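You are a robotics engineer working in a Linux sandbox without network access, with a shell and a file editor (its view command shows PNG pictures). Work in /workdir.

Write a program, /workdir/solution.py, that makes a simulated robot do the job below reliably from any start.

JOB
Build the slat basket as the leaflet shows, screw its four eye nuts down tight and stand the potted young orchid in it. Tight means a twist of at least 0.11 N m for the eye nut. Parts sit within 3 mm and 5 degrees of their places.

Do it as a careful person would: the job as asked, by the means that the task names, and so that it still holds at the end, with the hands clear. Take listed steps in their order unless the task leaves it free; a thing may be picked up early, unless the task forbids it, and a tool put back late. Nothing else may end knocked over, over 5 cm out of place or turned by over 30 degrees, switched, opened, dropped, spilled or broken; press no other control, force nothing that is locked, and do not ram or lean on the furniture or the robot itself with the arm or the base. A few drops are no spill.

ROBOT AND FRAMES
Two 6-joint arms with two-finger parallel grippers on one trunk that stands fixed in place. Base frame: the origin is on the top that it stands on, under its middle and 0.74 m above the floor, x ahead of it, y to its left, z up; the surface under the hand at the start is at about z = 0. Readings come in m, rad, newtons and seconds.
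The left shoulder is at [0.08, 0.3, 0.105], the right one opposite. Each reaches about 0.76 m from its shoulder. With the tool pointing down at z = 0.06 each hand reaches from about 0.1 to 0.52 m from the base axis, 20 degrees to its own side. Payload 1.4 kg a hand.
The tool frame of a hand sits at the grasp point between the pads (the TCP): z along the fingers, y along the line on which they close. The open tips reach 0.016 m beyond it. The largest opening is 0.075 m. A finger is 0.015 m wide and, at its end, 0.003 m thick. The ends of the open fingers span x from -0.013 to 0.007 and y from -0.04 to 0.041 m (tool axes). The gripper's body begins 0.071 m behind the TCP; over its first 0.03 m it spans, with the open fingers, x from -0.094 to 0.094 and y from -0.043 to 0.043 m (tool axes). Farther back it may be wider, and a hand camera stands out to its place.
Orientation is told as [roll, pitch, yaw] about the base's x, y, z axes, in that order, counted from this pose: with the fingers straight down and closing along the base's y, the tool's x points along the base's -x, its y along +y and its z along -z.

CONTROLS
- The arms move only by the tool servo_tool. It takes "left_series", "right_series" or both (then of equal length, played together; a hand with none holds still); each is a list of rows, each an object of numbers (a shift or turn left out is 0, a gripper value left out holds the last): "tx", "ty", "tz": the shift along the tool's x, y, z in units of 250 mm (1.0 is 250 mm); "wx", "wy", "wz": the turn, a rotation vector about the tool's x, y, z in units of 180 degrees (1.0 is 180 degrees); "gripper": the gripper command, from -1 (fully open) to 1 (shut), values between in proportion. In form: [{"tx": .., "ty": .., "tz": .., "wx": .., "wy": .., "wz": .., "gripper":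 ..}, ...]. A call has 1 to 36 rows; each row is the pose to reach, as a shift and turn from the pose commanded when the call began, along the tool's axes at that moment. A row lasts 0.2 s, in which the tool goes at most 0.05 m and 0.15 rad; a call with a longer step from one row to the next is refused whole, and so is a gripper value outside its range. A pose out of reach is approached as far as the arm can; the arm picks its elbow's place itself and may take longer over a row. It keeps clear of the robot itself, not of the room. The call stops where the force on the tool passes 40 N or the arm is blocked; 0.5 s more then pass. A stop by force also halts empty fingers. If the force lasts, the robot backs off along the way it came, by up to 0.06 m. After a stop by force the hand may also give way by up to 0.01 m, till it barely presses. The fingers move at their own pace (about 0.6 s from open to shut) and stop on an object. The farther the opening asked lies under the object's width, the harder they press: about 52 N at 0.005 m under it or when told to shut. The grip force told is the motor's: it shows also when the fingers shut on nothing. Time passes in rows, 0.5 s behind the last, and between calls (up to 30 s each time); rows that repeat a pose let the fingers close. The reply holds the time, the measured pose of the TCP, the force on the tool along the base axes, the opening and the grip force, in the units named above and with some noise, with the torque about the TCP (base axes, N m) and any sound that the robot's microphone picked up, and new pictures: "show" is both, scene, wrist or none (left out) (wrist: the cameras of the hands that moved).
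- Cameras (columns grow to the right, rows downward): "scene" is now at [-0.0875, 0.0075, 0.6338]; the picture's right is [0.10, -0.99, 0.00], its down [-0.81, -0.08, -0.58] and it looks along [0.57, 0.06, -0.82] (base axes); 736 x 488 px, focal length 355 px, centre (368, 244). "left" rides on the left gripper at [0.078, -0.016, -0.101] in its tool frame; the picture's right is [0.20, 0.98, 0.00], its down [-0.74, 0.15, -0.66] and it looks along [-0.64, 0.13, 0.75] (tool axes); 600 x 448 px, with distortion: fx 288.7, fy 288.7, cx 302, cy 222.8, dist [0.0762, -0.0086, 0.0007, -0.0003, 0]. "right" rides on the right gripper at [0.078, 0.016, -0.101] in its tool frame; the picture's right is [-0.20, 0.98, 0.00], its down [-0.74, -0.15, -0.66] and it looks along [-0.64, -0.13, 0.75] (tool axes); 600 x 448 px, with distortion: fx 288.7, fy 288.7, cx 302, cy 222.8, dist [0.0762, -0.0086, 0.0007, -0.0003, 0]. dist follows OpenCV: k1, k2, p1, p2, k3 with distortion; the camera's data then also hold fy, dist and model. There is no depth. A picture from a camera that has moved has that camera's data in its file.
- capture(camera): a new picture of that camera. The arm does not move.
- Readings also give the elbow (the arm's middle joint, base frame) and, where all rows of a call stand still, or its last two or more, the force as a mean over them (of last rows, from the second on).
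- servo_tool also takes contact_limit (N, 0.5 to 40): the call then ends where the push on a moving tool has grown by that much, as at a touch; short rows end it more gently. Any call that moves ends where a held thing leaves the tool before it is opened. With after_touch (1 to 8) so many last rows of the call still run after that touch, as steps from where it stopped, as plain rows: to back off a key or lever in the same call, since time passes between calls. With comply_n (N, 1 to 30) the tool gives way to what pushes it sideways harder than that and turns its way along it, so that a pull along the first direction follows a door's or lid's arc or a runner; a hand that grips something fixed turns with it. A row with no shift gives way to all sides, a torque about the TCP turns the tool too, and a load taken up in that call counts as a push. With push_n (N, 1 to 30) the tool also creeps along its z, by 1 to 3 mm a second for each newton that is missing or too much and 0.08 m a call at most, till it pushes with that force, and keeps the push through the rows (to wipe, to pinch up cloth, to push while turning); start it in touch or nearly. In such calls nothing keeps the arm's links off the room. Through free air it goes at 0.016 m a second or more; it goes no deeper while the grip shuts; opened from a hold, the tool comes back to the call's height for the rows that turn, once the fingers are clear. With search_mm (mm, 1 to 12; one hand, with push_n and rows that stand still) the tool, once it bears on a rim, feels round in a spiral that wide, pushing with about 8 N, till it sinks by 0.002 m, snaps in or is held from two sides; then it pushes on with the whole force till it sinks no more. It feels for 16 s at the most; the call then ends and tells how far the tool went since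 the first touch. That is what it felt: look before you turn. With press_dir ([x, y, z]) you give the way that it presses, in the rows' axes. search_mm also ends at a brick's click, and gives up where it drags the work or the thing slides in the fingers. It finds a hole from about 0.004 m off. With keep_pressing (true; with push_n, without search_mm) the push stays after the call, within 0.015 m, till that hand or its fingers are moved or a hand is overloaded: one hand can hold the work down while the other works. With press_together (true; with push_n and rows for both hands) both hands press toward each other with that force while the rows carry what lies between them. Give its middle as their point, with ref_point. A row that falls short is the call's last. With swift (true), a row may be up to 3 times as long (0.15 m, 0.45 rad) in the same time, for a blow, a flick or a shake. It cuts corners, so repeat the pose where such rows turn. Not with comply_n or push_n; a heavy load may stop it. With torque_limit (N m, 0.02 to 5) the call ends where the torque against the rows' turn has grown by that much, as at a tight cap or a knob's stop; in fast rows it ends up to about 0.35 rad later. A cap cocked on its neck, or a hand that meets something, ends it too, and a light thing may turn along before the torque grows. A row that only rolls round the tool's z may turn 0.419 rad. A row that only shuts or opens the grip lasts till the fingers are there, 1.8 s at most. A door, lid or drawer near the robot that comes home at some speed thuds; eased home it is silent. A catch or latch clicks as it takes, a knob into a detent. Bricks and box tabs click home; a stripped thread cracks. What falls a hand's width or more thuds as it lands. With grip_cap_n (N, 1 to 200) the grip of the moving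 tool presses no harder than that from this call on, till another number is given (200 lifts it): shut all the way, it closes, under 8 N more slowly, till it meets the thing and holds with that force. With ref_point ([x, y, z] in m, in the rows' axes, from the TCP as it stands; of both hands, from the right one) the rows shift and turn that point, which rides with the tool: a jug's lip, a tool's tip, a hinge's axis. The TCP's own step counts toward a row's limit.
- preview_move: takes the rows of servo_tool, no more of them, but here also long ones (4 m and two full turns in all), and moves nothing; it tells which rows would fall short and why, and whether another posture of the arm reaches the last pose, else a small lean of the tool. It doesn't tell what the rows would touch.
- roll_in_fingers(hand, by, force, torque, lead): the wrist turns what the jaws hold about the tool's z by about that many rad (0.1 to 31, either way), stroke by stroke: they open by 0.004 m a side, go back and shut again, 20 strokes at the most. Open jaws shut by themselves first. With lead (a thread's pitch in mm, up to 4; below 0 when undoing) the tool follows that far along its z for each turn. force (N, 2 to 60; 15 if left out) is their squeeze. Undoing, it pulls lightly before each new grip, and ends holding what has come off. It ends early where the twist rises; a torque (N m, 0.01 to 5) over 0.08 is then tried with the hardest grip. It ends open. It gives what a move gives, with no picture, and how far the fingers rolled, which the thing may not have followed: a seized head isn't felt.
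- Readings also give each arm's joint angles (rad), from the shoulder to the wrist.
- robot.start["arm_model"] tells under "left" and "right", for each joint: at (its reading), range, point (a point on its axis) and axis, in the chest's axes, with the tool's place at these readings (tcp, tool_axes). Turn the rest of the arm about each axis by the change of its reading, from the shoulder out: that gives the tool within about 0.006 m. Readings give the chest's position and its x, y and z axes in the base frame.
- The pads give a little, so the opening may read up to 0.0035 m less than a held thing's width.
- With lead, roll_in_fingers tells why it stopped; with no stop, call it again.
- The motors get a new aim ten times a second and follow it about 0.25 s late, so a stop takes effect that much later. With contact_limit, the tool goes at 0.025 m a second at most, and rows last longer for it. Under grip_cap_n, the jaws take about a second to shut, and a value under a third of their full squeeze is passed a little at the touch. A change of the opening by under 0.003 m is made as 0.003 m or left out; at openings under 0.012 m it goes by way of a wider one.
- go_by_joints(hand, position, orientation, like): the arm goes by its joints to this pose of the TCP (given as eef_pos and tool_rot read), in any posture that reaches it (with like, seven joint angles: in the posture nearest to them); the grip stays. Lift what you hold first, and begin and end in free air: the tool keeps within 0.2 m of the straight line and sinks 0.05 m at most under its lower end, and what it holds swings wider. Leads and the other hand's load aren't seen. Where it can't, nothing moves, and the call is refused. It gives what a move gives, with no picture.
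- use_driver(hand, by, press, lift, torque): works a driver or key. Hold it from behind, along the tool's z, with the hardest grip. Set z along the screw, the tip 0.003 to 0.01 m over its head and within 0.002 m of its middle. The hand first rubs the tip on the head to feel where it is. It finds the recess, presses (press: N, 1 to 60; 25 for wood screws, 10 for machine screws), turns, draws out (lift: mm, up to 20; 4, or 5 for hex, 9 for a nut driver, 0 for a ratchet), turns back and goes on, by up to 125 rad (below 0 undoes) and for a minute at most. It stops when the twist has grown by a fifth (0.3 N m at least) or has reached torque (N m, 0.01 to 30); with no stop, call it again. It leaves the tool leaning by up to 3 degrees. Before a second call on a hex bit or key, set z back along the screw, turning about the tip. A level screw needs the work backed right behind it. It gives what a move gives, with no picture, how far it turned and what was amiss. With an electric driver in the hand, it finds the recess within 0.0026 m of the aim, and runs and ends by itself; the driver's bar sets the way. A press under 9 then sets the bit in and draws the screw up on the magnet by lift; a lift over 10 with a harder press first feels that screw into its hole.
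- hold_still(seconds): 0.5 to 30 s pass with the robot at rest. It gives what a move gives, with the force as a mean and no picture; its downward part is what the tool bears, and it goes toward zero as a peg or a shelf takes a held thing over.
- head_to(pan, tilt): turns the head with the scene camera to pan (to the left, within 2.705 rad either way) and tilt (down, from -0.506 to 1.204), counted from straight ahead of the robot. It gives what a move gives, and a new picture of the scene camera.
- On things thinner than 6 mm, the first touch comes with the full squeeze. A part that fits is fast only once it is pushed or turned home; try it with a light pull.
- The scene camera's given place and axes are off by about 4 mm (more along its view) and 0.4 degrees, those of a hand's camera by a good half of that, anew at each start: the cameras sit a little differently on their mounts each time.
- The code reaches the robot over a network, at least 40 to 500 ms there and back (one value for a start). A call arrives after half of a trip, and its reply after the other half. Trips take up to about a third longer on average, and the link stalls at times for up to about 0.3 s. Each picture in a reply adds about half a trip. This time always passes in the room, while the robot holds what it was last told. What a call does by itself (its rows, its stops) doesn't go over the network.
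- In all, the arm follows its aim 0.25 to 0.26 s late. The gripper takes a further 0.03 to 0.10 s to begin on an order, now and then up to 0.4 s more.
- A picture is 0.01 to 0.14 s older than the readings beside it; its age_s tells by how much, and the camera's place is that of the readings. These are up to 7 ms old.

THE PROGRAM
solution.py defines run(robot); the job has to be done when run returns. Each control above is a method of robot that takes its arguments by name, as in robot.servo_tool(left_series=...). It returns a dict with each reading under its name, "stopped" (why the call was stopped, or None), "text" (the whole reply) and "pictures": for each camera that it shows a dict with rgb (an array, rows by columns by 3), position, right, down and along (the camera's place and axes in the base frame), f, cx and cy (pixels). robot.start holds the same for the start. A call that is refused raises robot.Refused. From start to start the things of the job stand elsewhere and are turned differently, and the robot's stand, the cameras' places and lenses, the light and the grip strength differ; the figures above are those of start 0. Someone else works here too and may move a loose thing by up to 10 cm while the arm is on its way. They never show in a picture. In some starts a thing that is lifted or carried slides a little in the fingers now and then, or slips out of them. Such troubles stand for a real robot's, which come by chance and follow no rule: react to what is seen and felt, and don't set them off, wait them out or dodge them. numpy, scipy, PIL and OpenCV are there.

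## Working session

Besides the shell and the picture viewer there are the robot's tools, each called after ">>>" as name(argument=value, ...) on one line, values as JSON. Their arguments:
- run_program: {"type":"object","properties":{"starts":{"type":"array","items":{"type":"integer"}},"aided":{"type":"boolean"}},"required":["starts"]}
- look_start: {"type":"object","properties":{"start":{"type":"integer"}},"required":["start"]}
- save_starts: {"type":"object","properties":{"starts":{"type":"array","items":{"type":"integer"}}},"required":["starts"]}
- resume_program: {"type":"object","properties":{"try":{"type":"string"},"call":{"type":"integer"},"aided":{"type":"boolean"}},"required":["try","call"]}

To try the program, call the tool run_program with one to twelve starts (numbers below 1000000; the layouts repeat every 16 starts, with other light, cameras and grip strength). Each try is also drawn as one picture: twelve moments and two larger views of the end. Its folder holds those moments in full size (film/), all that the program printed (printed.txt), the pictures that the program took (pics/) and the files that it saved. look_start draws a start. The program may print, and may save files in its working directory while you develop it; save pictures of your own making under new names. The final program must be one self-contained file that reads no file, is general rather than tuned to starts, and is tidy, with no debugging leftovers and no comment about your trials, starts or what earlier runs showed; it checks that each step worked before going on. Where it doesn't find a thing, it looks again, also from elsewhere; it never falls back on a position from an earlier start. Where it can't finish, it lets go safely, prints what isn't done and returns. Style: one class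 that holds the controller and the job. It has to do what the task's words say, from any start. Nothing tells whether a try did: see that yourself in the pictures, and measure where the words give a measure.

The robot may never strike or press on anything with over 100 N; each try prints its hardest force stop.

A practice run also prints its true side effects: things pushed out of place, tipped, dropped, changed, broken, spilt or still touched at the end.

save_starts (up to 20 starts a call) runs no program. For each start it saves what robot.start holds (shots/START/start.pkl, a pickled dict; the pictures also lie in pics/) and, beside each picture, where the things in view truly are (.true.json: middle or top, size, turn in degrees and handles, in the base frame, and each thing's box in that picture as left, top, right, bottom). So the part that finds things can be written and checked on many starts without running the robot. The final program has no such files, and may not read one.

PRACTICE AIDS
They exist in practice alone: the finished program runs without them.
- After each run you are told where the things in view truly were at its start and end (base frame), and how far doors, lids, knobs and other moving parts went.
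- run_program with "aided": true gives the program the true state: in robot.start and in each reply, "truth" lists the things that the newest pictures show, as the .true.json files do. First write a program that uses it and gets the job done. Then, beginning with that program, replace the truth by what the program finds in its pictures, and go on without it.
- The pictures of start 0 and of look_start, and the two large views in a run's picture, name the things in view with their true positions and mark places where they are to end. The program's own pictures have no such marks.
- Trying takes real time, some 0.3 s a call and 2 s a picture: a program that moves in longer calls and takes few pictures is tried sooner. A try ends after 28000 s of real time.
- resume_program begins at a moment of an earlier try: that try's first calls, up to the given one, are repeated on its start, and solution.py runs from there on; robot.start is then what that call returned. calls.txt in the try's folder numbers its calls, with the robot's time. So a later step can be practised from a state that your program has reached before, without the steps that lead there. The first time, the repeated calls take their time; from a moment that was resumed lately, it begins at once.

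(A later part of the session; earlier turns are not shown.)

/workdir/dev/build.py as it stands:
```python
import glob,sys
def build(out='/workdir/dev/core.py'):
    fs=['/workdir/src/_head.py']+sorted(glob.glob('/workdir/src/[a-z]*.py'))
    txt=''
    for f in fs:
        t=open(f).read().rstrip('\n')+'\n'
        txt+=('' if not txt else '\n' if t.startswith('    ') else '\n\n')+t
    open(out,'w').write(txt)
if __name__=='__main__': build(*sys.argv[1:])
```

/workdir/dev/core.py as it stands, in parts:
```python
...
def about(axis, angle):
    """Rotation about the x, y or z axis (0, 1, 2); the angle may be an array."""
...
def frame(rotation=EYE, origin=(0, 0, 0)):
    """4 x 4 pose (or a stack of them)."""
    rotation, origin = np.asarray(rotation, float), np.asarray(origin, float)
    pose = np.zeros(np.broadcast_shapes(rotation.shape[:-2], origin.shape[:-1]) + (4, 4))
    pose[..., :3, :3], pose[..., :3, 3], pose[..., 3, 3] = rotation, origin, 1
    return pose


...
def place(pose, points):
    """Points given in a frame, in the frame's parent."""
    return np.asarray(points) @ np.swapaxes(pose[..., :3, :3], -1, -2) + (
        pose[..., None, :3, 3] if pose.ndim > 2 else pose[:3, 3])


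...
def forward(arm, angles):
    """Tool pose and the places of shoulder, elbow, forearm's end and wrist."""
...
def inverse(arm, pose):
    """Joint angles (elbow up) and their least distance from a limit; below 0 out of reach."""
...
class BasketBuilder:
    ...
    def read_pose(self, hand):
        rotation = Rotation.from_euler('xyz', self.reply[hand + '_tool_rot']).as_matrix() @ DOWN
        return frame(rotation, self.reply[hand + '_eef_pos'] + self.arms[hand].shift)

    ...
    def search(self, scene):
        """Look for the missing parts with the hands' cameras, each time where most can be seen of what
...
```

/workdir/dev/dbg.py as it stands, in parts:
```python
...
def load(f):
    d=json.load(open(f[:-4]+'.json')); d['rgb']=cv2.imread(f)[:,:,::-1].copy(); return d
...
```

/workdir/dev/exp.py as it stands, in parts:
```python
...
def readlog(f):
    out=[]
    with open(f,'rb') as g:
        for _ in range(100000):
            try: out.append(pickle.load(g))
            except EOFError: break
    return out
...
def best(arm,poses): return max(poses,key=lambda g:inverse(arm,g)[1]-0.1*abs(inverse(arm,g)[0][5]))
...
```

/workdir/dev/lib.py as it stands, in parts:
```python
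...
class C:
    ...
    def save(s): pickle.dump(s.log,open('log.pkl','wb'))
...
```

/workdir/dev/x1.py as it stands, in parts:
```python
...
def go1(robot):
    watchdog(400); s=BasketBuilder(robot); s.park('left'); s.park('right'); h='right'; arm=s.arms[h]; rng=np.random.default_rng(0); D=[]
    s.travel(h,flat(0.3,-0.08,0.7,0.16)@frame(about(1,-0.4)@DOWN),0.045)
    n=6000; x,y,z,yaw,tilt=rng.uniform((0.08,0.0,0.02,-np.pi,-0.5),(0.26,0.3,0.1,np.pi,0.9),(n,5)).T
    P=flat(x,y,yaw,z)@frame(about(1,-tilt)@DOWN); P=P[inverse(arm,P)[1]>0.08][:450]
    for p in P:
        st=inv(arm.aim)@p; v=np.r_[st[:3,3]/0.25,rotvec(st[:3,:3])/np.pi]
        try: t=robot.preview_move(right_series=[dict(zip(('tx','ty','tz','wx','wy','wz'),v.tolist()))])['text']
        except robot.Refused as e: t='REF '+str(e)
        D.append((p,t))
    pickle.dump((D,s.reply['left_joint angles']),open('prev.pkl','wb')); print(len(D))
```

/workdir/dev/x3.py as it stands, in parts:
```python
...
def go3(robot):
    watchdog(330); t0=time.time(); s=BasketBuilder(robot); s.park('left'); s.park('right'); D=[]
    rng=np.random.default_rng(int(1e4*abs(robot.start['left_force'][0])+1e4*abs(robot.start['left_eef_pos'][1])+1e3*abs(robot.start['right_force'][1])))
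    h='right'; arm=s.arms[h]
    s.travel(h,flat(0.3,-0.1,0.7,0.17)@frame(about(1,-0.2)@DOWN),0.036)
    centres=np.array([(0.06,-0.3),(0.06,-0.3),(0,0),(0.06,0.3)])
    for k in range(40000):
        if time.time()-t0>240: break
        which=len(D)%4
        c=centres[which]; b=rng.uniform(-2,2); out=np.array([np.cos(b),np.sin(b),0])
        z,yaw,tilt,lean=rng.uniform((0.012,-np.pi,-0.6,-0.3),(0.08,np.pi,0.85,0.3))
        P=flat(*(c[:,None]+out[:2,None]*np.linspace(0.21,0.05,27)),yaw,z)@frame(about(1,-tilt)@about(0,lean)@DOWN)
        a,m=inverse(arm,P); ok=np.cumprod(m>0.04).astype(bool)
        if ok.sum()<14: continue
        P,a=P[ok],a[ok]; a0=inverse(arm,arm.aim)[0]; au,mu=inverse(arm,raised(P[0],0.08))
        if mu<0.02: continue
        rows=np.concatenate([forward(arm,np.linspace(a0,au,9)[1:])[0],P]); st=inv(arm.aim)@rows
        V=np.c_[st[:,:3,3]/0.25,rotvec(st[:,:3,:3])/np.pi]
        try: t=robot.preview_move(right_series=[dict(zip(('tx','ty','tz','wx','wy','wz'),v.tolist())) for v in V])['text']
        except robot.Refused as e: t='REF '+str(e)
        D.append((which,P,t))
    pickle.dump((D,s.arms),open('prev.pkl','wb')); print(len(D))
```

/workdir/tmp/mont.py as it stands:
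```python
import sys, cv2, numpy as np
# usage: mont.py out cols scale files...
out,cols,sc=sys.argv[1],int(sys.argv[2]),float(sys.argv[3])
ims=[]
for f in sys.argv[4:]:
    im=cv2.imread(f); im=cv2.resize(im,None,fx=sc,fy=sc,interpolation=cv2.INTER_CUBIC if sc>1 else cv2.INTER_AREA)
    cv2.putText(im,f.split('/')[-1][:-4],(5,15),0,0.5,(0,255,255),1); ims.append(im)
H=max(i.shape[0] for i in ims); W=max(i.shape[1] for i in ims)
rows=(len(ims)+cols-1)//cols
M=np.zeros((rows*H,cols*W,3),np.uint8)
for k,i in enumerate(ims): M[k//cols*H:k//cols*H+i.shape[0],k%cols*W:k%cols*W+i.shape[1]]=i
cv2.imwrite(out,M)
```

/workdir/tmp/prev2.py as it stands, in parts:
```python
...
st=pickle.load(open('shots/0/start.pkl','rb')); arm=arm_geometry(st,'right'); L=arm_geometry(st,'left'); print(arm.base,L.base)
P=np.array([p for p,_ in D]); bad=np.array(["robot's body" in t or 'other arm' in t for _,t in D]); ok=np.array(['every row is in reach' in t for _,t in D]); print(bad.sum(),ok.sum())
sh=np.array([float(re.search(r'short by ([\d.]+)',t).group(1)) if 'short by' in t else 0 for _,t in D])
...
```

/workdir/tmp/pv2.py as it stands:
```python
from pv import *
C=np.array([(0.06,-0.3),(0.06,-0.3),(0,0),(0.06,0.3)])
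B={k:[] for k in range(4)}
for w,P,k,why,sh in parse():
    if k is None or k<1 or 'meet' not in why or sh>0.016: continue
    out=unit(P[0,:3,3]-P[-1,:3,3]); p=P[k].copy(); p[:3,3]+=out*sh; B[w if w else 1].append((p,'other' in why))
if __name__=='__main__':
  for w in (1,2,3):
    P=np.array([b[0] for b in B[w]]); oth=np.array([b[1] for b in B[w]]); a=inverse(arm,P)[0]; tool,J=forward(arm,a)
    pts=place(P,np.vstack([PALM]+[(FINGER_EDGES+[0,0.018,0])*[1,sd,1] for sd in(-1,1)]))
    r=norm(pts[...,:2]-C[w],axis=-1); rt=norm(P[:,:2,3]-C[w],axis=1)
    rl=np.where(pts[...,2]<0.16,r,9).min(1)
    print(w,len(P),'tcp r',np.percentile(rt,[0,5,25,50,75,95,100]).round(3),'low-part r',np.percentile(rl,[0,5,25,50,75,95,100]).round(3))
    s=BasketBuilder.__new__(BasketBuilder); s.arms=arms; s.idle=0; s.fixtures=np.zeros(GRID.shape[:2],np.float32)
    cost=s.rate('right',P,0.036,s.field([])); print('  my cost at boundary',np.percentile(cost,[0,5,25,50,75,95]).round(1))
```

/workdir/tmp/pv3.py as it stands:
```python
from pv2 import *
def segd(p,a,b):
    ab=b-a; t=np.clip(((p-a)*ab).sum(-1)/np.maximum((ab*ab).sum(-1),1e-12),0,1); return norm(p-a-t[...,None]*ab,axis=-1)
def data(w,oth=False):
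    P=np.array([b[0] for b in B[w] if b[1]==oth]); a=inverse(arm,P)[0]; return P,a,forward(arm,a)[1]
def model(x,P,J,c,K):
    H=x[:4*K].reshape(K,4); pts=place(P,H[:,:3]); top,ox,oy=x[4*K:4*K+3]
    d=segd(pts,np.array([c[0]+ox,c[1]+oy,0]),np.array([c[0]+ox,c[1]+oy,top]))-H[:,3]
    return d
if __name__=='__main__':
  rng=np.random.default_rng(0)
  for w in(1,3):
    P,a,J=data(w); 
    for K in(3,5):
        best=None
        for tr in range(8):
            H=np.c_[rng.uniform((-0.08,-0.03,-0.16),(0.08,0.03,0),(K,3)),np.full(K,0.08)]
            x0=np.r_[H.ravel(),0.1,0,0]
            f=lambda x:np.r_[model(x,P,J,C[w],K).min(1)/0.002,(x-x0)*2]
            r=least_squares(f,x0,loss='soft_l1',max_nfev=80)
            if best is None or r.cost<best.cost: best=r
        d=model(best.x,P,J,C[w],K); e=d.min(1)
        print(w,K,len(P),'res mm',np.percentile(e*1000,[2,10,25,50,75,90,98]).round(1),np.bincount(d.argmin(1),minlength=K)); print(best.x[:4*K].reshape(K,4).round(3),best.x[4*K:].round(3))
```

```bash
cd /workdir; export W=250; tmp/lg 045_start83 303 319 all | grep -v -e parts -e find_basket -e '> compare' -e sight_load -e '> lower' | head -60
```

```text
 303  688.1   . R 1  (196.5,-52.2,132.4 y-12 t0) F [-1.8, 1.2, 5.5] Tz 0.03 w 0.0044 
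 304  689.0   . R 1  (195.4,-51.7,131.6 y-12 t0) F [-1.8, -0.4, 12.7] Tz -0.02 w 0.0044 
 305  689.9   . R 1  (195.3,-51.4,131.3 y-13 t1) F [-2.2, -1.8, 16.3] Tz 0.03 w 0.0044 
 306  690.7   . R 1  (195.5,-51.5,130.8 y-13 t1) F [-2.4, -2.5, 20.6] Tz 0.04 w 0.0044 
 307  691.8    . R 5 {'contact_limit': 5} (196.0,-51.8,132.0 y-13 t1) F [-0.6, -1.5, 5.1] Tz 0.0 w 0.0044 ["stopped in row 2 (right hand): the force on the tool changed by as much as was asked; the commanded pose now lies on the row's line, as far al
 308  692.9    . R 5 {'contact_limit': 5} (196.0,-51.9,132.4 y-13 t1) F [0.5, 0.4, 2.3] Tz -0.05 w 0.0044 ["stopped in row 2 (right hand): the force on the tool changed by as much as was asked; the commanded pose now lies on the row's line, as far al
 308  692.9   < lower 0.0149 cpu 0.0
 309  693.7   . R 1  (196.0,-51.9,132.3 y-13 t1) F [-0.7, -0.4, 2.4] Tz -0.04 w 0.0044 
 309  693.7    sight floor n399 e0.81 c0.89 s2.4(242.7,4.5,0.3 y-87 t0) moved [-0.5  0.2  0.3] TRUE d(-0.3,-4.5) z49.0 yaw93 tilt0
 309  693.7   < compare [(242.7,4.5,0.3 y-87 t0) (52.7,-50.4,102.6 y75 t1)] cpu 0.8
 310  695.4   . R 1  (196.1,-52.0,132.2 y-13 t1) F [-0.2, 1.1, 6.0] Tz -0.01 w 0.0044 
 311  696.2   . R 1  (195.6,-51.6,131.7 y-13 t1) F [-0.9, -0.8, 9.6] Tz 0.0 w 0.0044 
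 312  697.1   . R 1  (194.2,-50.8,131.2 y-12 t1) F [0.5, -0.4, 13.8] Tz 0.0 w 0.0044 
 313  697.9   . R 1  (195.3,-51.3,131.0 y-12 t1) F [-1.8, -2.5, 12.3] Tz 0.01 w 0.0044 
 314  699.0    . R 5 {'contact_limit': 5} (195.9,-52.0,132.0 y-12 t1) F [-0.7, -1.7, 0.8] Tz 0.0 w 0.0044 ["stopped in row 2 (right hand): the force on the tool changed by as much as was asked; the commanded pose now lies on the row's line, as far al
 315  700.1    . R 5 {'contact_limit': 5} (196.3,-52.3,132.2 y-12 t1) F [-0.5, -0.6, 0.0] Tz -0.02 w 0.0044 ["stopped in row 2 (right hand): the force on the tool changed by as much as was asked; the commanded pose now lies on the row's line, as far 
 315  700.1   < lower 0.0145 cpu 0.0
 316  700.9   . R 1  (195.8,-52.0,132.0 y-12 t1) F [0.2, 1.0, 6.0] Tz 0.01 w 0.0044 
 316  700.9    sight floor n391 e0.77 c0.89 s3.2(241.7,4.5,0.4 y-87 t0) moved [-0.9 -0.   0.4] TRUE d(-1.3,-4.5) z49.0 yaw93 tilt0
 316  700.9   < compare [(241.7,4.5,0.4 y-87 t0) (52.6,-50.5,102.2 y75 t1)] cpu 0.8
 317  702.6   . R 1  (195.7,-52.0,132.0 y-12 t1) F [0.0, 0.6, 5.3] Tz 0.03 w 0.0044 
 317  702.6  > gauge right (34.0,-52.0,90.0 y75 t0)
 318  703.9   . R 3  (190.5,-33.7,136.2 y-12 t1) F [1.0, -0.4, -1.7] Tz -0.03 w 0.0044 
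 318  703.9    sight floor n375 e0.80 c0.85 s35.0(238.0,19.0,2.8 y-91 t1) moved [-3.8 14.4  2.8] TRUE d(-2.0,-4.0) z50.0 yaw89 tilt1
 318  703.9   < compare [(238.0,19.0,2.8 y-91 t1) (52.2,-51.3,103.5 y79 t0)] cpu 0.9
 319  706.1   . R 3  (190.8,-15.9,137.6 y-15 t1) F [-0.3, -1.8, -2.7] Tz 0.0 w 0.0044 
 319  706.1    sight floor None moved [0. 0. 0.] TRUE d(-4.0,-19.0) z51.0 yaw86 tilt2
 319  706.1    sight floor n380 e0.78 c0.88 s52.2(240.3,34.2,4.3 y-94 t1) moved [ 2.4 15.3  4.3] TRUE d(-1.7,-3.8) z51.0 yaw86 tilt2
 319  706.1   < compare [(240.3,34.2,4.3 y-94 t1) (52.2,-51.3,103.6 y79 t0)] cpu 1.6
```

```bash
cd /workdir; export W=230; tmp/lg 045_start83 284 302 all | grep -v -e parts -e find_basket -e '> compare' -e '> lower' | head -60; ls runs/045_start83/v030[0-9]*floor* runs/045_start83/v029*floor* runs/045_start83/v031*floor*
```

```text
 284  655.9    . R 3  (330.8,-139.6,40.5 y135 t1) F [1.6, 0.2, -0.1] Tz 0.03 w 0.0304 
 285  657.1     . R 3 {'contact_limit': 8} (329.4,-138.7,29.4 y135 t1) F [0.5, -0.6, 0.3] Tz 0.02 w 0.0304 
 285  657.1    < lower 0.0008 cpu 0.0
 286  658.5    . R 3 {'grip_cap_n': 200} (329.4,-138.8,29.0 y135 t1) F [0.3, -0.1, 2.7] Tz 0.0 w 0.0048 
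 287  659.7   . R 3  (329.4,-138.9,64.1 y135 t1) F [0.3, -0.1, -1.0] Tz -0.01 w 0.0044 
 287  659.7   sight_load True [ 0.  0. -0.] [0.7 1.9 0.8]
 287  659.7  < take True cpu 1.9
 287  659.7  > choose_way right nut
 287  659.7  < choose_way [3 (52.0,-52.0,105.0 y75 t0)] cpu 0.0
 287  659.7  > gauge right (34.0,-52.0,90.0 y75 t0)
 288  667.3   . R 32  (197.9,-27.1,138.6 y-13 t0) F [0.4, -0.8, 1.0] Tz 0.01 w 0.0044 
 288  667.3    sight_load True [-0. -0. -0.] [-0.9  0.2 -1. ]
 288  667.3    sight floor n380 e0.81 c0.91 s6.4(242.6,4.8,1.3 y-87 t1) moved [-3.8  0.5  1.3] TRUE d(-1.4,-4.2) z49.0 yaw93 tilt0
 288  667.3   < compare [(242.6,4.8,1.3 y-87 t1) (27.6,-48.0,107.5 y74 t1)] cpu 0.8
 289  669.2   . R 2  (195.8,-29.2,134.3 y-12 t0) F [-0.4, 0.5, 0.6] Tz 0.0 w 0.0044 
 289  669.2    sight_load True [-0. -0.  0.] [ 0. -0.  0.]
 289  669.2    sight floor n372 e0.78 c0.91 s5.7(242.7,4.6,1.3 y-87 t1) moved [ 0.  -0.2  1.3] TRUE d(-1.3,-4.4) z49.0 yaw93 tilt0
 289  669.2   < compare [(242.7,4.6,1.3 y-87 t1) (29.8,-50.0,103.1 y75 t0)] cpu 0.7
 290  671.0   . R 2  (195.5,-30.6,134.0 y-12 t0) F [0.5, 0.6, 0.8] Tz 0.05 w 0.0044 
 290  671.0    sight_load True [ 0.  0. -0.] [-0.1 -0.  -0.2]
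 290  671.0    sight floor n371 e0.76 c0.91 s5.2(242.8,4.6,1.5 y-87 t0) moved [ 0.1 -0.   1.5] TRUE d(-1.2,-4.4) z49.0 yaw93 tilt0
 290  671.0   < compare [(242.8,4.6,1.5 y-87 t0) (30.8,-50.4,102.9 y75 t0)] cpu 0.7
 291  673.3    . R 7 {'contact_limit': 5} (194.7,-30.9,128.5 y-12 t1) F [0.0, -0.7, -0.2] Tz -0.03 w 0.0044 ["stopped in row 5 (right hand): the force on the tool changed by as much as was asked; the commanded pose now lies on the
 292  674.4    . R 5 {'contact_limit': 5} (195.8,-32.0,128.2 y-12 t1) F [-1.1, -0.8, -0.7] Tz -0.04 w 0.0044 ["stopped in row 2 (right hand): the force on the tool changed by as much as was asked; the commanded pose now lies on th
 292  674.4   < lower 0.0151 cpu 0.0
 293  675.2   . R 1  (196.1,-32.0,127.8 y-12 t0) F [-0.7, -0.9, 6.5] Tz -0.04 w 0.0044 
 293  675.2    sight_load True [ 0. -0.  0.] [-0.2 -0.2  0.4]
 293  675.2    sight floor n369 e0.78 c0.91 s2.4(243.9,4.0,0.6 y-87 t0) moved [ 1.  -0.6  0.6] TRUE d(-0.1,-5.0) z49.0 yaw93 tilt0
 293  675.2   < compare [(243.9,4.0,0.6 y-87 t0) (31.3,-50.9,97.2 y75 t0)] cpu 0.8
 294  677.1   . R 2  (195.2,-30.5,140.1 y-11 t0) F [-0.3, -1.2, -0.4] Tz 0.02 w 0.0044 
 294  677.1  > onto_rods right (52.0,-52.0,0.0 y75 t0) [0. 0. 0.] 0.0960 3
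 295  678.6   . R 4  (194.2,-47.7,138.1 y-12 t0) F [0.0, 0.3, 0.3] Tz 0.01 w 0.0044 
 295  678.6    sight_load True [0.  0.  0.1] [1.6 0.5 1.7]
 295  678.6    sight floor n372 e0.77 c0.89 s3.5(244.0,3.8,0.8 y-87 t0) moved [ 0.2 -0.3  0.8] TRUE d(0.0,-5.2) z49.0 yaw93 tilt0
 295  678.6   < compare [(244.0,3.8,0.8 y-87 t0) (48.2,-52.7,105.7 y75 t0)] cpu 0.8
 296  680.4   . R 2  (196.4,-51.8,135.9 y-12 t0) F [0.1, 0.4, -1.2] Tz 0.0 w 0.0044 
 296  680.4    sight_load True [-0.   0.  -0.1] [-1.4 -0.3 -2.1]
 296  680.4    sight floor n385 e0.77 c0.89 s2.9(243.9,3.8,1.0 y-87 t0) moved [-0.1  0.   1. ] TRUE d(-0.1,-5.2) z49.0 yaw93 tilt0
 296  680.4   < compare [(243.9,3.8,1.0 y-87 t0) (51.9,-51.6,105.6 y75 t0)] cpu 0.5
 297  681.8   . R 1  (195.6,-51.1,132.0 y-12 t0) F [-0.4, -0.3, 8.5] Tz 0.0 w 0.0044 
 298  682.7   . R 1  (196.1,-51.1,131.7 y-12 t0) F [-0.3, -1.8, 8.6] Tz 0.06 w 0.0044 
 299  683.5   . R 1  (196.1,-51.2,131.7 y-12 t0) F [-2.1, -2.7, 11.4] Tz 0.04 w 0.0044 
 300  684.7    . R 5 {'contact_limit': 5} (196.4,-52.1,132.6 y-12 t0) F [0.3, -1.3, 2.1] Tz -0.01 w 0.0044 ["stopped in row 3 (right hand): the force on the tool changed by as much as was asked; the commanded pose now lies on the 
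 301  685.8    . R 5 {'contact_limit': 5} (196.4,-52.3,132.7 y-12 t0) F [-0.7, -1.8, 0.1] Tz 0.01 w 0.0044 ["stopped in row 2 (right hand): the force on the tool changed by as much as was asked; the commanded pose now lies on the 
 301  685.8   < lower 0.0142 cpu 0.0
 302  686.6   . R 1  (196.7,-52.2,132.4 y-12 t0) F [-1.9, -0.4, 6.2] Tz 0.05 w 0.0044 
 302  686.6    sight_load True [0. 0. 0.] [-0.2 -0.3 -0.1]
 302  686.6    sight floor n395 e0.78 c0.89 s2.2(243.2,4.3,0.0 y-87 t0) moved [-0.7  0.5  0. ] TRUE d(0.2,-4.7) z49.0 yaw93 tilt0
 302  686.6   < compare [(243.2,4.3,0.0 y-87 t0) (52.6,-50.5,102.6 y75 t0)] cpu 0.6
runs/045_start83/v0290_floor.jpg
runs/045_start83/v0293_floor.jpg
runs/045_start83/v0295_floor.jpg
runs/045_start83/v0296_floor.jpg
runs/045_start83/v0302_floor.jpg
runs/045_start83/v0309_floor.jpg
runs/045_start83/v0316_floor.jpg
runs/045_start83/v0318_floor.jpg
runs/045_start83/v0319_floor.jpg
```

```bash
cd /workdir; python3 tmp/mont.py tmp/o.png 2 0.8 runs/045_start83/v0293_floor.jpg runs/045_start83/v0302_floor.jpg runs/045_start83/v0287_load.jpg runs/045_start83/v0283_nut.jpg 2>&1 | tail -1; W=200 tmp/lg 045_start83 281 284 all | grep -v -e parts -e find_basket; python3 - <<'E'
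import sys; sys.path.insert(0,'dev')
from exp import readlog
L=readlog('runs/045_start83/log.pkl')
for e in L:
    if e[0] in(283,287,288,293,296,302,309):
        print(e[0],[(t['centre'],t['tilt']) for t in (e[3].get('truth') or []) if 'nut' in t['name']])
E
```

```text
 281  646.4   . R 12  (308.1,-302.2,494.0 y179 t85) F [-0.2, 1.1, 1.4] Tz 0.01 w 0.0452 
 282  647.5 > add nut
 282  647.5  > choose_grip [nut~(150.7,-214.7,10.1 y170 t77) nut~(202.0,102.2,10.1 y-130 t77) nut(335.7,-136.9,0.0 y140 t0)]
 282  647.5  < choose_grip [right nut(335.7,-136.9,0.0 y140 t0) 1] cpu 0.1
 282  647.5  > take right nut(335.7,-136.9,0.0 y140 t0) 1
 283  653.1   . R 15  (337.9,-138.3,64.4 y140 t0) F [0.2, -0.4, 0.3] Tz -0.01 w 0.0304 
 283  653.1   sight nut n99 e0.88 c0.96 s2.3(330.0,-140.0,-1.0 y135 t1) moved [-5.7 -3.  -1. ] TRUE d(-4.0,-5.7) z18.0 yaw-47 tilt0
 283  653.1   > grasp right nut(330.0,-140.0,-1.0 y135 t1) 1
 284  655.9    . R 3  (330.8,-139.6,40.5 y135 t1) F [1.6, 0.2, -0.1] Tz 0.03 w 0.0304 
 284  655.9    > lower right (330.0,-139.5,28.6 y135 t1) 0 0.1200 8
283 [([0.185, 0.12, 0.006], 103), ([0.189, 0.058, 0.108], 0), ([0.334, -0.134, 0.018], 0), ([0.151, -0.195, 0.006], 103)]
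287 [([0.185, 0.12, 0.006], 103), ([0.189, 0.058, 0.108], 0), ([0.335, -0.132, 0.048], 1), ([0.151, -0.195, 0.006], 103)]
288 [([0.185, 0.12, 0.006], 103), ([0.189, 0.058, 0.108], 0), ([0.196, -0.02, 0.119], 1), ([0.151, -0.195, 0.006], 103)]
293 [([0.185, 0.12, 0.006], 103), ([0.189, 0.058, 0.108], 0), ([0.193, -0.025, 0.108], 0), ([0.151, -0.195, 0.006], 103)]
296 [([0.185, 0.12, 0.006], 103), ([0.189, 0.058, 0.108], 0), ([0.193, -0.045, 0.116], 0), ([0.151, -0.195, 0.006], 103)]
302 [([0.185, 0.12, 0.006], 103), ([0.189, 0.059, 0.108], 0), ([0.193, -0.045, 0.113], 0), ([0.151, -0.195, 0.006], 103)]
309 [([0.185, 0.12, 0.006], 103), ([0.189, 0.059, 0.108], 0), ([0.193, -0.045, 0.113], 0), ([0.151, -0.195, 0.006], 103)]
```

View /workdir/tmp/o.png

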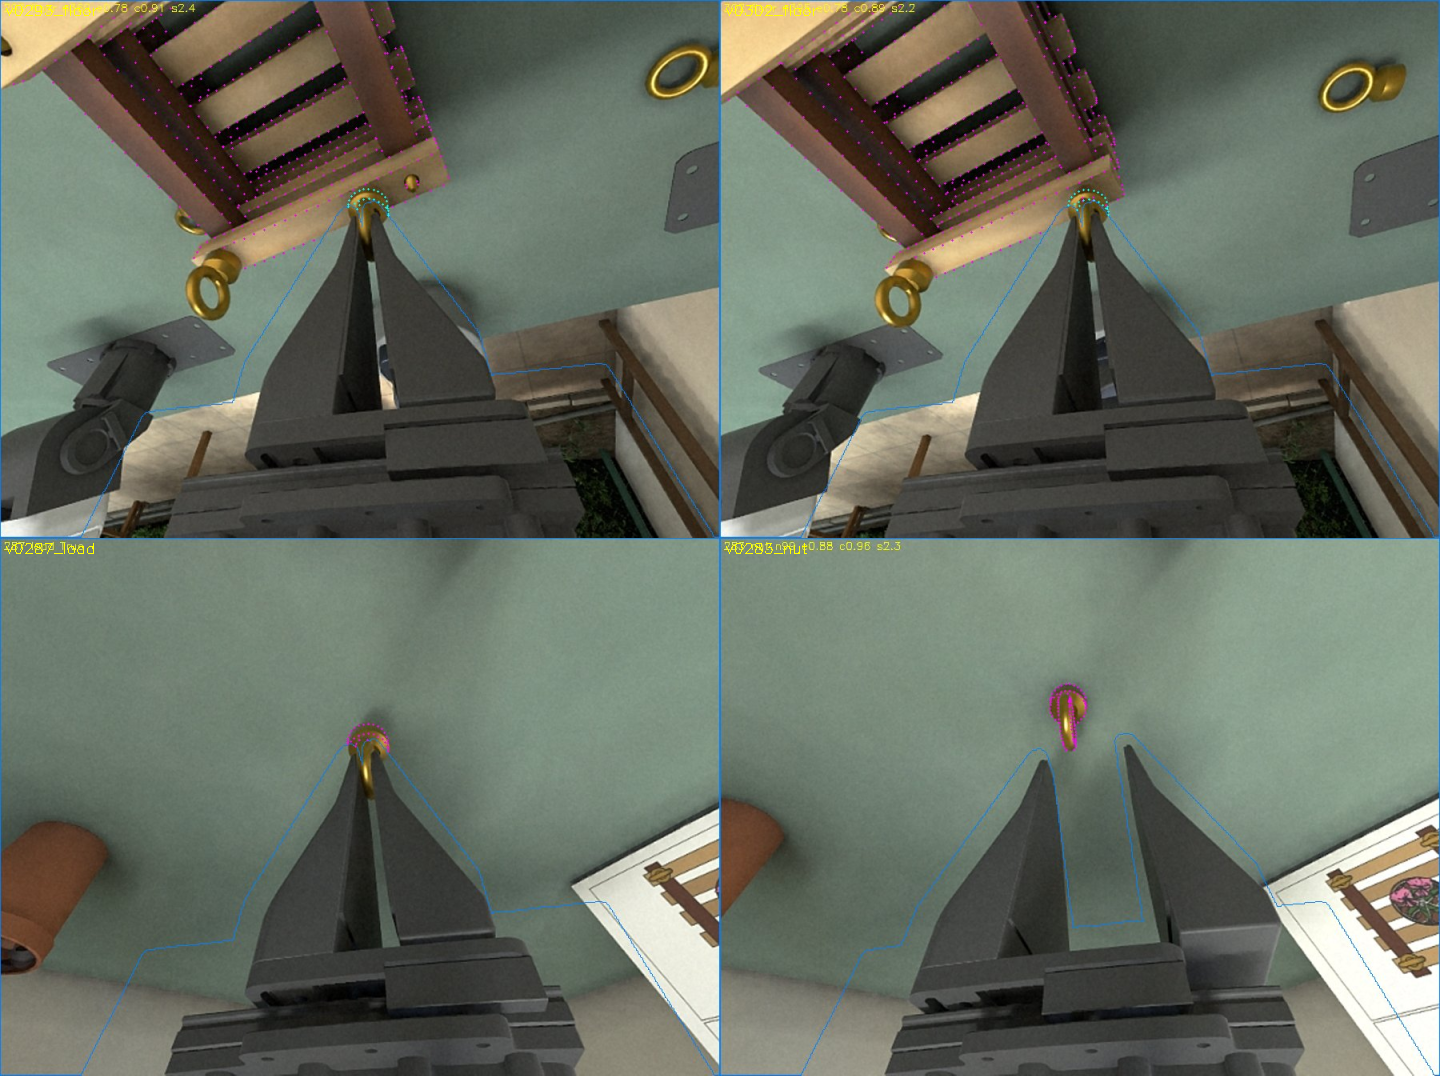

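```bash
cd /workdir/tmp; cat > pv4.py <<'E'
from pv3 import *
P,a,J=data(1); n=len(P)
# extra failures seen in real tries are not included
H0=np.array([(0,0,0.005,0.012),(0,0,-0.035,0.03),(-0.075,0,-0.08,0.025),(0,0,-0.09,0.045),(0.07,0,-0.08,0.025),(0.095,0.016,-0.115,0.03),(0,0,-0.15,0.035),(-0.04,0,-0.08,0.04)])
def parts(x,P,a,J):
    K=len(H0); H=x[:4*K].reshape(K,4); y=x[4*K:]
    pts=np.concatenate([place(P,H[:,:3]),J[:,2:4]],axis=1); r=np.r_[H[:,3],y[0],y[1]]
    sw=about(2,a[:,0]); base=np.array([0.06,-0.3,0])
    sh=J[:,0,None]; side=sw[:,None,:,1]
    d=[segd(pts,base,base+[0,0,y[2]])-y[3], segd(pts,sh-side*y[4],sh+side*y[4])-y[5], segd(pts,sh,J[:,1,None])-y[6],
       norm(np.maximum(abs(pts-base)-[0.035,0.1,0.003],0),axis=-1)-y[7]]
    return np.stack(d,-1)-r[:,None]
x0=np.r_[H0.ravel(),0.035,0.035,0.06,0.05,0.02,0.05,0.045,0.015]
if __name__=='__main__':
  rng=np.random.default_rng(0); best=None
  for tr in range(10):
    f=lambda x:np.r_[parts(x,P,a,J).min((1,2))/0.002,(x-x0)/0.012]
    r=least_squares(f,x0+rng.normal(size=len(x0))*0.008*(tr>0),loss='soft_l1',max_nfev=60)
    if best is None or r.cost<best.cost: best=r
  d=parts(best.x,P,a,J); e=d.min((1,2)); w=d.reshape(n,-1).argmin(1)
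  print('res mm',np.percentile(e*1000,[0,2,10,25,50,75,90,98,100]).round(1)); print(best.x[:32].reshape(-1,4).round(3),best.x[32:].round(3)); print(np.bincount(w,minlength=40).reshape(-1,4))
  np.save('pv4.npy',best.x)
  for k,nm in enumerate(['sw','lift','elbow','wr','lean','roll']): print(nm,np.percentile(a[:,k],[0,10,50,90,100]).round(2),np.corrcoef(a[:,k],e)[0,1].round(2))
E
timeout 550 python3 pv4.py
```

```text
res mm [-25.8 -12.   -5.5  -2.1   0.    2.2   6.4  14.8  21.5]
[[-0.022 -0.002  0.055  0.002]
 [-0.009  0.015 -0.062  0.046]
 [-0.075 -0.001 -0.08   0.025]
 [-0.01  -0.028 -0.067  0.036]
 [ 0.057  0.006 -0.076  0.009]
 [ 0.085  0.019 -0.117  0.028]
 [-0.004  0.005 -0.15   0.029]
 [-0.05  -0.    -0.081  0.06 ]] [0.034 0.034 0.057 0.048 0.029 0.015 0.034 0.037]
[[ 0  0  0 56]
 [ 1  0 55 34]
 [ 0  0  0  0]
 [ 1  0 60  9]
 [ 0  0  1  1]
 [ 0 13 82  4]
 [ 0  0  0  0]
 [ 0  0 30 19]
 [ 0  0  0  0]
 [ 0  0  0  0]]
sw [-2.31 -1.46 -0.05  1.41  2.67] 0.13
lift [-1.09 -0.8  -0.51 -0.2   0.13] -0.16
elbow [2.29 2.39 2.54 2.68 2.87] -0.01
wr [0.47 0.8  1.11 1.26 1.41] -0.02
lean [-0.83 -0.42  0.04  0.5   0.85] 0.03
roll [-1.98 -1.23  0.23  1.57  1.96] 0.02
```

```bash
cd /workdir/tmp; cat > pv5.py <<'E'
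from pv4 import *
import glob
x=np.load('pv4.npy'); rows=[]
for f in sorted(glob.glob('/workdir/runs/0[34]*/out.txt')):
    ev={}
    for l in open(f):
        if 'leant' in l or "robot's body" in l:
            try: n=int(l.split()[0])
            except: continue
            ev[n]=('L' if ' . L' in l else 'R','TOUCH' if "on the robot's body" in l else 'LEANT '+re.search(r'leant on[^\']*',l)[0][-8:] if 'leant' in l else 'held',l.split('] Tz')[0].split('(')[1][:40] if '(' in l else '')
    if not ev: continue
    for e in readlog(f.replace('out.txt','log.pkl')):
        if e[0] in ev:
            h='left' if ev[e[0]][0]=='L' else 'right'; q=np.array(e[3][h+'_joint angles'])
            Pr=frame(Rotation.from_euler('xyz',e[3][h+'_tool_rot']).as_matrix()@DOWN,e[3][h+'_eef_pos'])
            M=np.diag([1,-1,1,1]) if h=='left' else np.eye(4); Pm=(M@Pr@M)[None]; am=inverse(arm,Pm)[0]; d=parts(x,Pm,am,forward(arm,am)[1])[0]
            rows.append((f.split('/')[-2],e[0],*ev[e[0]],am[0].round(2).tolist(),round(d.min()*1000),np.unravel_index(d.argmin(),d.shape)))
for r in rows:
    if r[3]!='held' or r[0]!='045_start82': print(*r[:5],r[5],r[6],*map(int,r[7]))
E
python3 pv5.py | cut -c1-170
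```

```text
034_start30 10 L held 163.1,-66.9,40.6 y130 t47) F [0.3, -0.4, [1.39, 0.04, 2.29, 0.05, -0.35, -0.42] 119 5 3
038_start42 159 R held 124.3,177.9,56.2 y-170 t47) F [-0.2, 1.3 [1.66, 0.78, 1.09, 1.12, -0.81, -1.38] 183 8 2
038_start42 328 R held 133.3,180.6,40.8 y-165 t16) F [0.4, 0.1, [1.45, 0.87, 0.87, 1.23, -0.24, -1.13] 183 8 2
038_start42 329 R held 133.3,180.6,40.8 y-165 t16) F [-0.8, 0.4 [1.45, 0.87, 0.87, 1.23, -0.24, -1.13] 183 8 2
038_start42 332 R held 129.6,177.8,69.6 y14 t34) F [-1.1, -2.0, [1.72, 0.72, 1.26, 1.02, -0.59, 1.75] 183 8 2
038_start42 336 R held 122.4,179.5,61.8 y-165 t48) F [0.9, 0.0, [1.66, 0.69, 1.21, 0.96, -0.8, -1.24] 183 8 2
038_start42 340 R held 132.3,179.6,62.2 y14 t1) F [-0.2, -1.6,  [1.54, 0.83, 0.88, 1.36, -0.01, 1.91] 183 8 2
038_start42 345 R held 129.4,176.2,59.9 y9 t31) F [-0.6, -2.8,  [1.35, 0.9, 0.78, 1.48, 0.53, 1.98] 180 7 2
038_start42 348 R held 127.2,175.6,55.2 y-170 t21) F [-0.5, -3. [1.26, 1.03, 0.65, 1.45, 0.37, -1.05] 179 6 2
041_start58 327 L held 127.0,168.1,46.8 y20 t33) F [0.5, -1.4,  [1.93, -0.11, 2.46, 1.1, -0.4, 0.78] 9 0 3
042_start63 388 L LEANT  to 12 N 96.7,170.2,51.2 y110 t28) F [-1.3, 0.9,  [1.28, 0.18, 2.14, 1.29, 0.01, -0.01] -6 0 3
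042_start63 389 L LEANT  to 20 N 92.1,175.7,33.8 y112 t30) F [-0.5, -0.5, [1.27, 0.23, 2.18, 1.23, 0.02, -0.04] -4 0 3
042_start64 370 R LEANT  to 21 N 111.4,-79.1,40.6 y161 t39) F [-0.9, 0.9, [0.76, 0.22, 2.2, 1.04, 0.61, -1.03] 65 3 3
042_start64 371 R LEANT  to 21 N 113.8,-77.0,37.9 y161 t38) F [-0.3, 0.1, [0.76, 0.22, 2.21, 1.01, 0.61, -1.03] 65 3 3
042_start64 372 R LEANT  to 20 N 117.3,-73.5,35.1 y163 t38) F [-0.9, -0.8 [0.76, 0.22, 2.21, 0.98, 0.61, -1.03] 66 3 3
042_start64 373 R LEANT  to 18 N 119.6,-72.3,34.3 y163 t37) F [-0.1, 0.4, [0.76, 0.22, 2.21, 0.97, 0.61, -1.03] 67 3 3
044_start9 25 L held 189.8,-166.1,64.1 y1 t30) F [0.0, -1.1,  [1.52, 0.79, 1.15, 1.18, -0.49, 1.59] 183 8 2
044_start9 31 L TOUCH 185.5,-165.3,43.2 y-179 t41) F [0.5, 0.9 [1.43, 0.77, 1.13, 1.14, -0.67, -1.43] 183 8 2
044_start9 32 L held 186.0,-166.0,42.7 y-179 t41) F [-0.2, 0. [1.43, 0.77, 1.15, 1.12, -0.67, -1.42] 183 8 2
045_start75 421 L LEANT p to 4 N 239.5,241.3,33.7 y76 t33) F [-0.6, -0.4, [0.93, 0.12, 2.3, 1.01, -0.44, 0.79] 56 7 3
045_start75 422 L LEANT  to 17 N 243.0,238.1,19.3 y77 t32) F [-0.9, 0.4,  [0.92, 0.16, 2.32, 0.93, -0.44, 0.79] 53 1 3
045_start75 423 L LEANT p to 6 N 242.5,239.3,19.5 y76 t33) F [-0.1, 0.2,  [0.92, 0.16, 2.32, 0.94, -0.43, 0.8] 53 1 3
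045_start75 424 L LEANT p to 6 N 239.0,242.4,47.3 y75 t33) F [-0.5, 0.6,  [0.93, 0.08, 2.27, 1.07, -0.43, 0.8] 62 7 3
045_start79 228 R LEANT p to 4 N 156.3,-64.1,16.2 y-26 t47) F [0.2, 0.6,  [0.79, 0.18, 2.18, 1.11, 0.82, 1.99] 64 1 3
045_start79 383 L TOUCH 104.7,176.6,62.5 y79 t30) F [1.2, -1.1,  [1.54, 0.13, 2.15, 1.33, -0.15, 0.25] -9 0 3
045_start79 386 L LEANT  to 16 N 102.9,163.3,45.7 y109 t26) F [-1.4, -0.5 [1.29, 0.18, 2.13, 1.26, 0.01, 0.0] 6 0 3
045_start79 387 L LEANT  to 21 N 102.1,165.4,44.9 y113 t27) F [-1.4, -1.6 [1.26, 0.18, 2.14, 1.25, 0.03, -0.03] 3 0 3
045_start79 388 L LEANT  to 21 N 101.6,165.0,42.9 y113 t26) F [-0.5, -2.1 [1.26, 0.18, 2.15, 1.24, 0.03, -0.03] 5 0 3
045_start79 389 L LEANT  to 21 N 101.4,164.6,42.4 y113 t26) F [0.0, -2.4, [1.27, 0.17, 2.15, 1.24, 0.03, -0.04] 6 0 3
045_start79 390 L LEANT  to 20 N 97.2,180.4,101.6 y114 t33) F [0.3, 1.1,  [1.26, 0.13, 2.03, 1.53, 0.03, -0.03] 3 0 3
045_start79 393 L held 96.8,178.7,72.8 y83 t30) F [0.1, 1.4, 0. [1.53, 0.12, 2.12, 1.38, -0.11, 0.19] -12 0 3
045_start79 398 L LEANT  to 13 N 98.9,174.0,20.2 y143 t29) F [0.7, -0.8,  [1.01, 0.19, 2.27, 1.13, 0.16, -0.27] 9 0 3
045_start79 399 L LEANT p to 7 N 99.3,174.2,20.3 y143 t30) F [-1.8, 0.9,  [1.01, 0.2, 2.26, 1.13, 0.16, -0.27] 9 0 3
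045_start79 400 L LEANT p to 7 N 96.9,179.1,48.6 y143 t31) F [0.0, -0.6,  [1.01, 0.14, 2.22, 1.27, 0.16, -0.27] -16 0 3
045_start83 490 L held 181.0,121.3,57.8 y140 t47) F [-0.2, 0.6, [1.19, -0.87, 2.74, 0.49, -0.34, -0.4] 12 5 3
045_start83 502 R held 178.7,132.0,64.4 y-16 t33) F [-1.4, 0.2, [1.57, 0.9, 0.96, 1.44, -0.51, 1.19] 163 5 2
045_start83 506 R held 177.4,127.4,54.3 y164 t46) F [0.2, -2.5, [1.49, 0.83, 0.99, 1.5, -0.75, -1.89] 175 7 2
045_start83 509 R held 179.9,130.6,64.2 y-17 t32) F [-1.4, -1.0 [1.57, 0.89, 0.97, 1.44, -0.51, 1.19] 163 5 2
045_start83 512 L held 180.1,127.3,65.4 y-16 t32) F [0.0, -0.2, [1.62, -0.57, 2.66, 0.89, -0.52, 1.8] 19 7 3
045_start83 516 R held 180.1,128.5,64.0 y-17 t33) F [-1.8, -0.4 [1.57, 0.88, 1.0, 1.42, -0.51, 1.19] 164 5 2
045_start83 520 R held 174.3,131.0,54.3 y164 t45) F [0.9, 1.2,  [1.5, 0.84, 0.98, 1.5, -0.74, -1.9] 175 7 2
```

```bash
cd /workdir/tmp; cat > pv6.py <<'E'
from pv4 import *
for run,ns in (('042_start63',(388,389)),('042_start64',(370,373)),('045_start75',(421,422,424)),('045_start79',(228,383,386,390,398))):
    L={e[0]:e for e in readlog('/workdir/runs/%s/log.pkl'%run)}; known={}
    for n in sorted(L):
        for t in L[n][3].get('truth') or []:
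            if 'floor' in t['name'] or 'orchid' in t['name']: known[t['name']]=(t['centre'],t['yaw'])
        if n in ns:
            l=[x for x in open('/workdir/runs/%s/out.txt'%run) if x.startswith('%4d '%n) and ' . ' in x][0]
            h='left' if ' . L' in l else 'right'; e=L[n][3]
            Pr=frame(Rotation.from_euler('xyz',e[h+'_tool_rot']).as_matrix()@DOWN,e[h+'_eef_pos']); A=arms[h]; a=inverse(A,Pr)[0]; J=forward(A,a)[1]
            print(run,n,h,'J',(J[1:]*1000).round().astype(int).tolist(),'tcp',(Pr[:3,3]*1000).round(),{k[:6]:v for k,v in known.items()})
E
python3 pv6.py; cd ..; grep -h -o "the [a-z]* forearm leant[^']*" runs/045_start75/out.txt | head -2; ls runs/045_start75/film | tr '\n' ' '; ls runs/045_start75/v042[0-4]* runs/045_start79/v038[3-9]*
```

```text
042_start63 388 left J [[79, 237, 365], [143, 25, 243], [134, 57, 177]] tcp [ 99. 164.  48.] {'slat b': ([0.25, -0.028, 0.049], -77.0), 'potted': ([0.262, -0.241, 0.06], 98.0)}
042_start63 389 left J [[83, 225, 362], [145, 26, 220], [134, 59, 155]] tcp [ 94. 170.  30.] {'slat b': ([0.257, -0.023, 0.049], -82.0), 'potted': ([0.262, -0.241, 0.06], 98.0)}
042_start64 370 right J [[117, -246, 362], [266, -104, 217], [249, -120, 147]] tcp [120. -68.  46.] {'slat b': ([0.217, 0.129, 0.049], 3.0), 'potted': ([0.319, -0.051, 0.06], -171.0)}
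042_start64 373 right J [[117, -246, 362], [266, -105, 216], [252, -118, 144]] tcp [128. -61.  39.] {'slat b': ([0.217, 0.129, 0.049], 3.0), 'potted': ([0.321, -0.049, 0.061], -171.0)}
045_start75 421 left J [[91, 259, 367], [215, 93, 223], [202, 110, 152]] tcp [240. 224.  29.] {'slat b': ([0.193, -0.006, 0.049], -103.0), 'potted': ([0.463, -0.113, 0.06], -154.0)}
045_start75 422 left J [[97, 251, 366], [217, 93, 211], [205, 108, 139]] tcp [244. 220.  15.] {'slat b': ([0.194, -0.008, 0.049], -104.0), 'potted': ([0.463, -0.113, 0.06], -154.0)}
045_start75 424 left J [[85, 266, 368], [215, 94, 237], [202, 111, 166]] tcp [239. 225.  43.] {'slat b': ([0.194, -0.008, 0.049], -104.0), 'potted': ([0.463, -0.113, 0.06], -154.0)}
045_start79 228 right J [[108, -251, 365], [258, -98, 233], [241, -115, 163]] tcp [154. -71.  22.] {'slat b': ([0.24, 0.029, 0.049], -118.0), 'potted': ([0.262, -0.241, 0.06], 98.0)}
045_start79 383 left J [[62, 245, 367], [68, 20, 252], [67, 54, 186]] tcp [100. 167.  60.] {'slat b': ([0.241, 0.031, 0.049], -117.0), 'potted': ([0.262, -0.241, 0.06], 98.0)}
045_start79 386 left J [[78, 236, 365], [139, 23, 245], [131, 52, 177]] tcp [100. 156.  43.] {'slat b': ([0.241, 0.031, 0.049], -117.0), 'potted': ([0.262, -0.241, 0.06], 98.0)}
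045_start79 390 left J [[76, 250, 367], [149, 23, 283], [137, 59, 219]] tcp [ 94. 174.  99.] {'slat b': ([0.249, 0.039, 0.049], -119.0), 'potted': ([0.262, -0.241, 0.06], 98.0)}
045_start79 398 left J [[97, 240, 364], [204, 70, 212], [187, 97, 145]] tcp [ 97. 169.  17.] {'slat b': ([0.249, 0.039, 0.049], -119.0), 'potted': ([0.262, -0.241, 0.06], 98.0)}
the left forearm leant on something, up to 4 N
the left forearm leant on something, up to 17 N
00_0s.png 01_59s.png 02_107s.png 03_160s.png 04_229s.png 05_320s.png 06_446s.png 07_603s.png 08_796s.png 09_931s.png 10_1043s.png 11_1215s.png runs/045_start75/v0420_nut.jpg
runs/045_start75/v0424_load.jpg
runs/045_start79/v0385_parts.jpg
runs/045_start79/v0386_nut.jpg
runs/045_start79/v0387_nut.jpg
runs/045_start79/v0388_nut.jpg
```

```bash
cd /workdir; cp -r src tmp/src_045; cat dev/ed.py; cat tmp/mk.sh; grep -n "def \|^class " $(grep -o '[a-z/]*mock[a-z0-9_]*\.py' tmp/mk.sh | head -1) | head -40; grep -rn "best_grip" dev tmp/*.py --include=*.py -l
```

```text
def sub(p,a,b):
    s=open('/workdir/'+p).read(); assert s.count(a)==1,(p,s.count(a),a); open('/workdir/'+p,'w').write(s.replace(a,b))
def fn(p,name,new):
    """Replace a function or method (up to the next def/section at the same or lower depth)."""
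    import re
    s=open('/workdir/'+p).read(); m=re.search(r'^( *)def %s\('%name,s,re.M); assert m,name
    e=re.search(r'^ {0,%d}(def |# ---|class |[A-Z_]+ = )'%len(m.group(1)),s[m.end():],re.M); j=m.end()+e.start() if e else len(s)
    old=s[m.start():j]; tail=old[len(old.rstrip('\n')):]
    open('/workdir/'+p,'w').write(s[:m.start()]+(new.strip('\n')+tail if new.strip() else '')+s[j:])
cd /workdir/dev; python3 build.py; (timeout 570 python3 ../tmp/mock.py 0 1 2 3 4 5 6 7 > ../tmp/m1.txt 2>&1 ) & timeout 560 python3 ../tmp/mock.py 8 9 10 11 12 13 14 15 > ../tmp/m2.txt 2>&1; wait; grep -v "basket is built" ../tmp/m1.txt ../tmp/m2.txt -h | uniq | sed -E 's/ v\([^)]*\)/v/g; s/ [LR]:[a-z][0-4]\.[0-9]v?//g; s/ [LR]:n~(6|7|12|13)\.[0-9]\*?v//g; s/ CROWD6@[0-9/]*v?//g' | cut -c1-320
dev/core.py
tmp/lp.pygrep: /tmp/mock.py: No such file or directory
```

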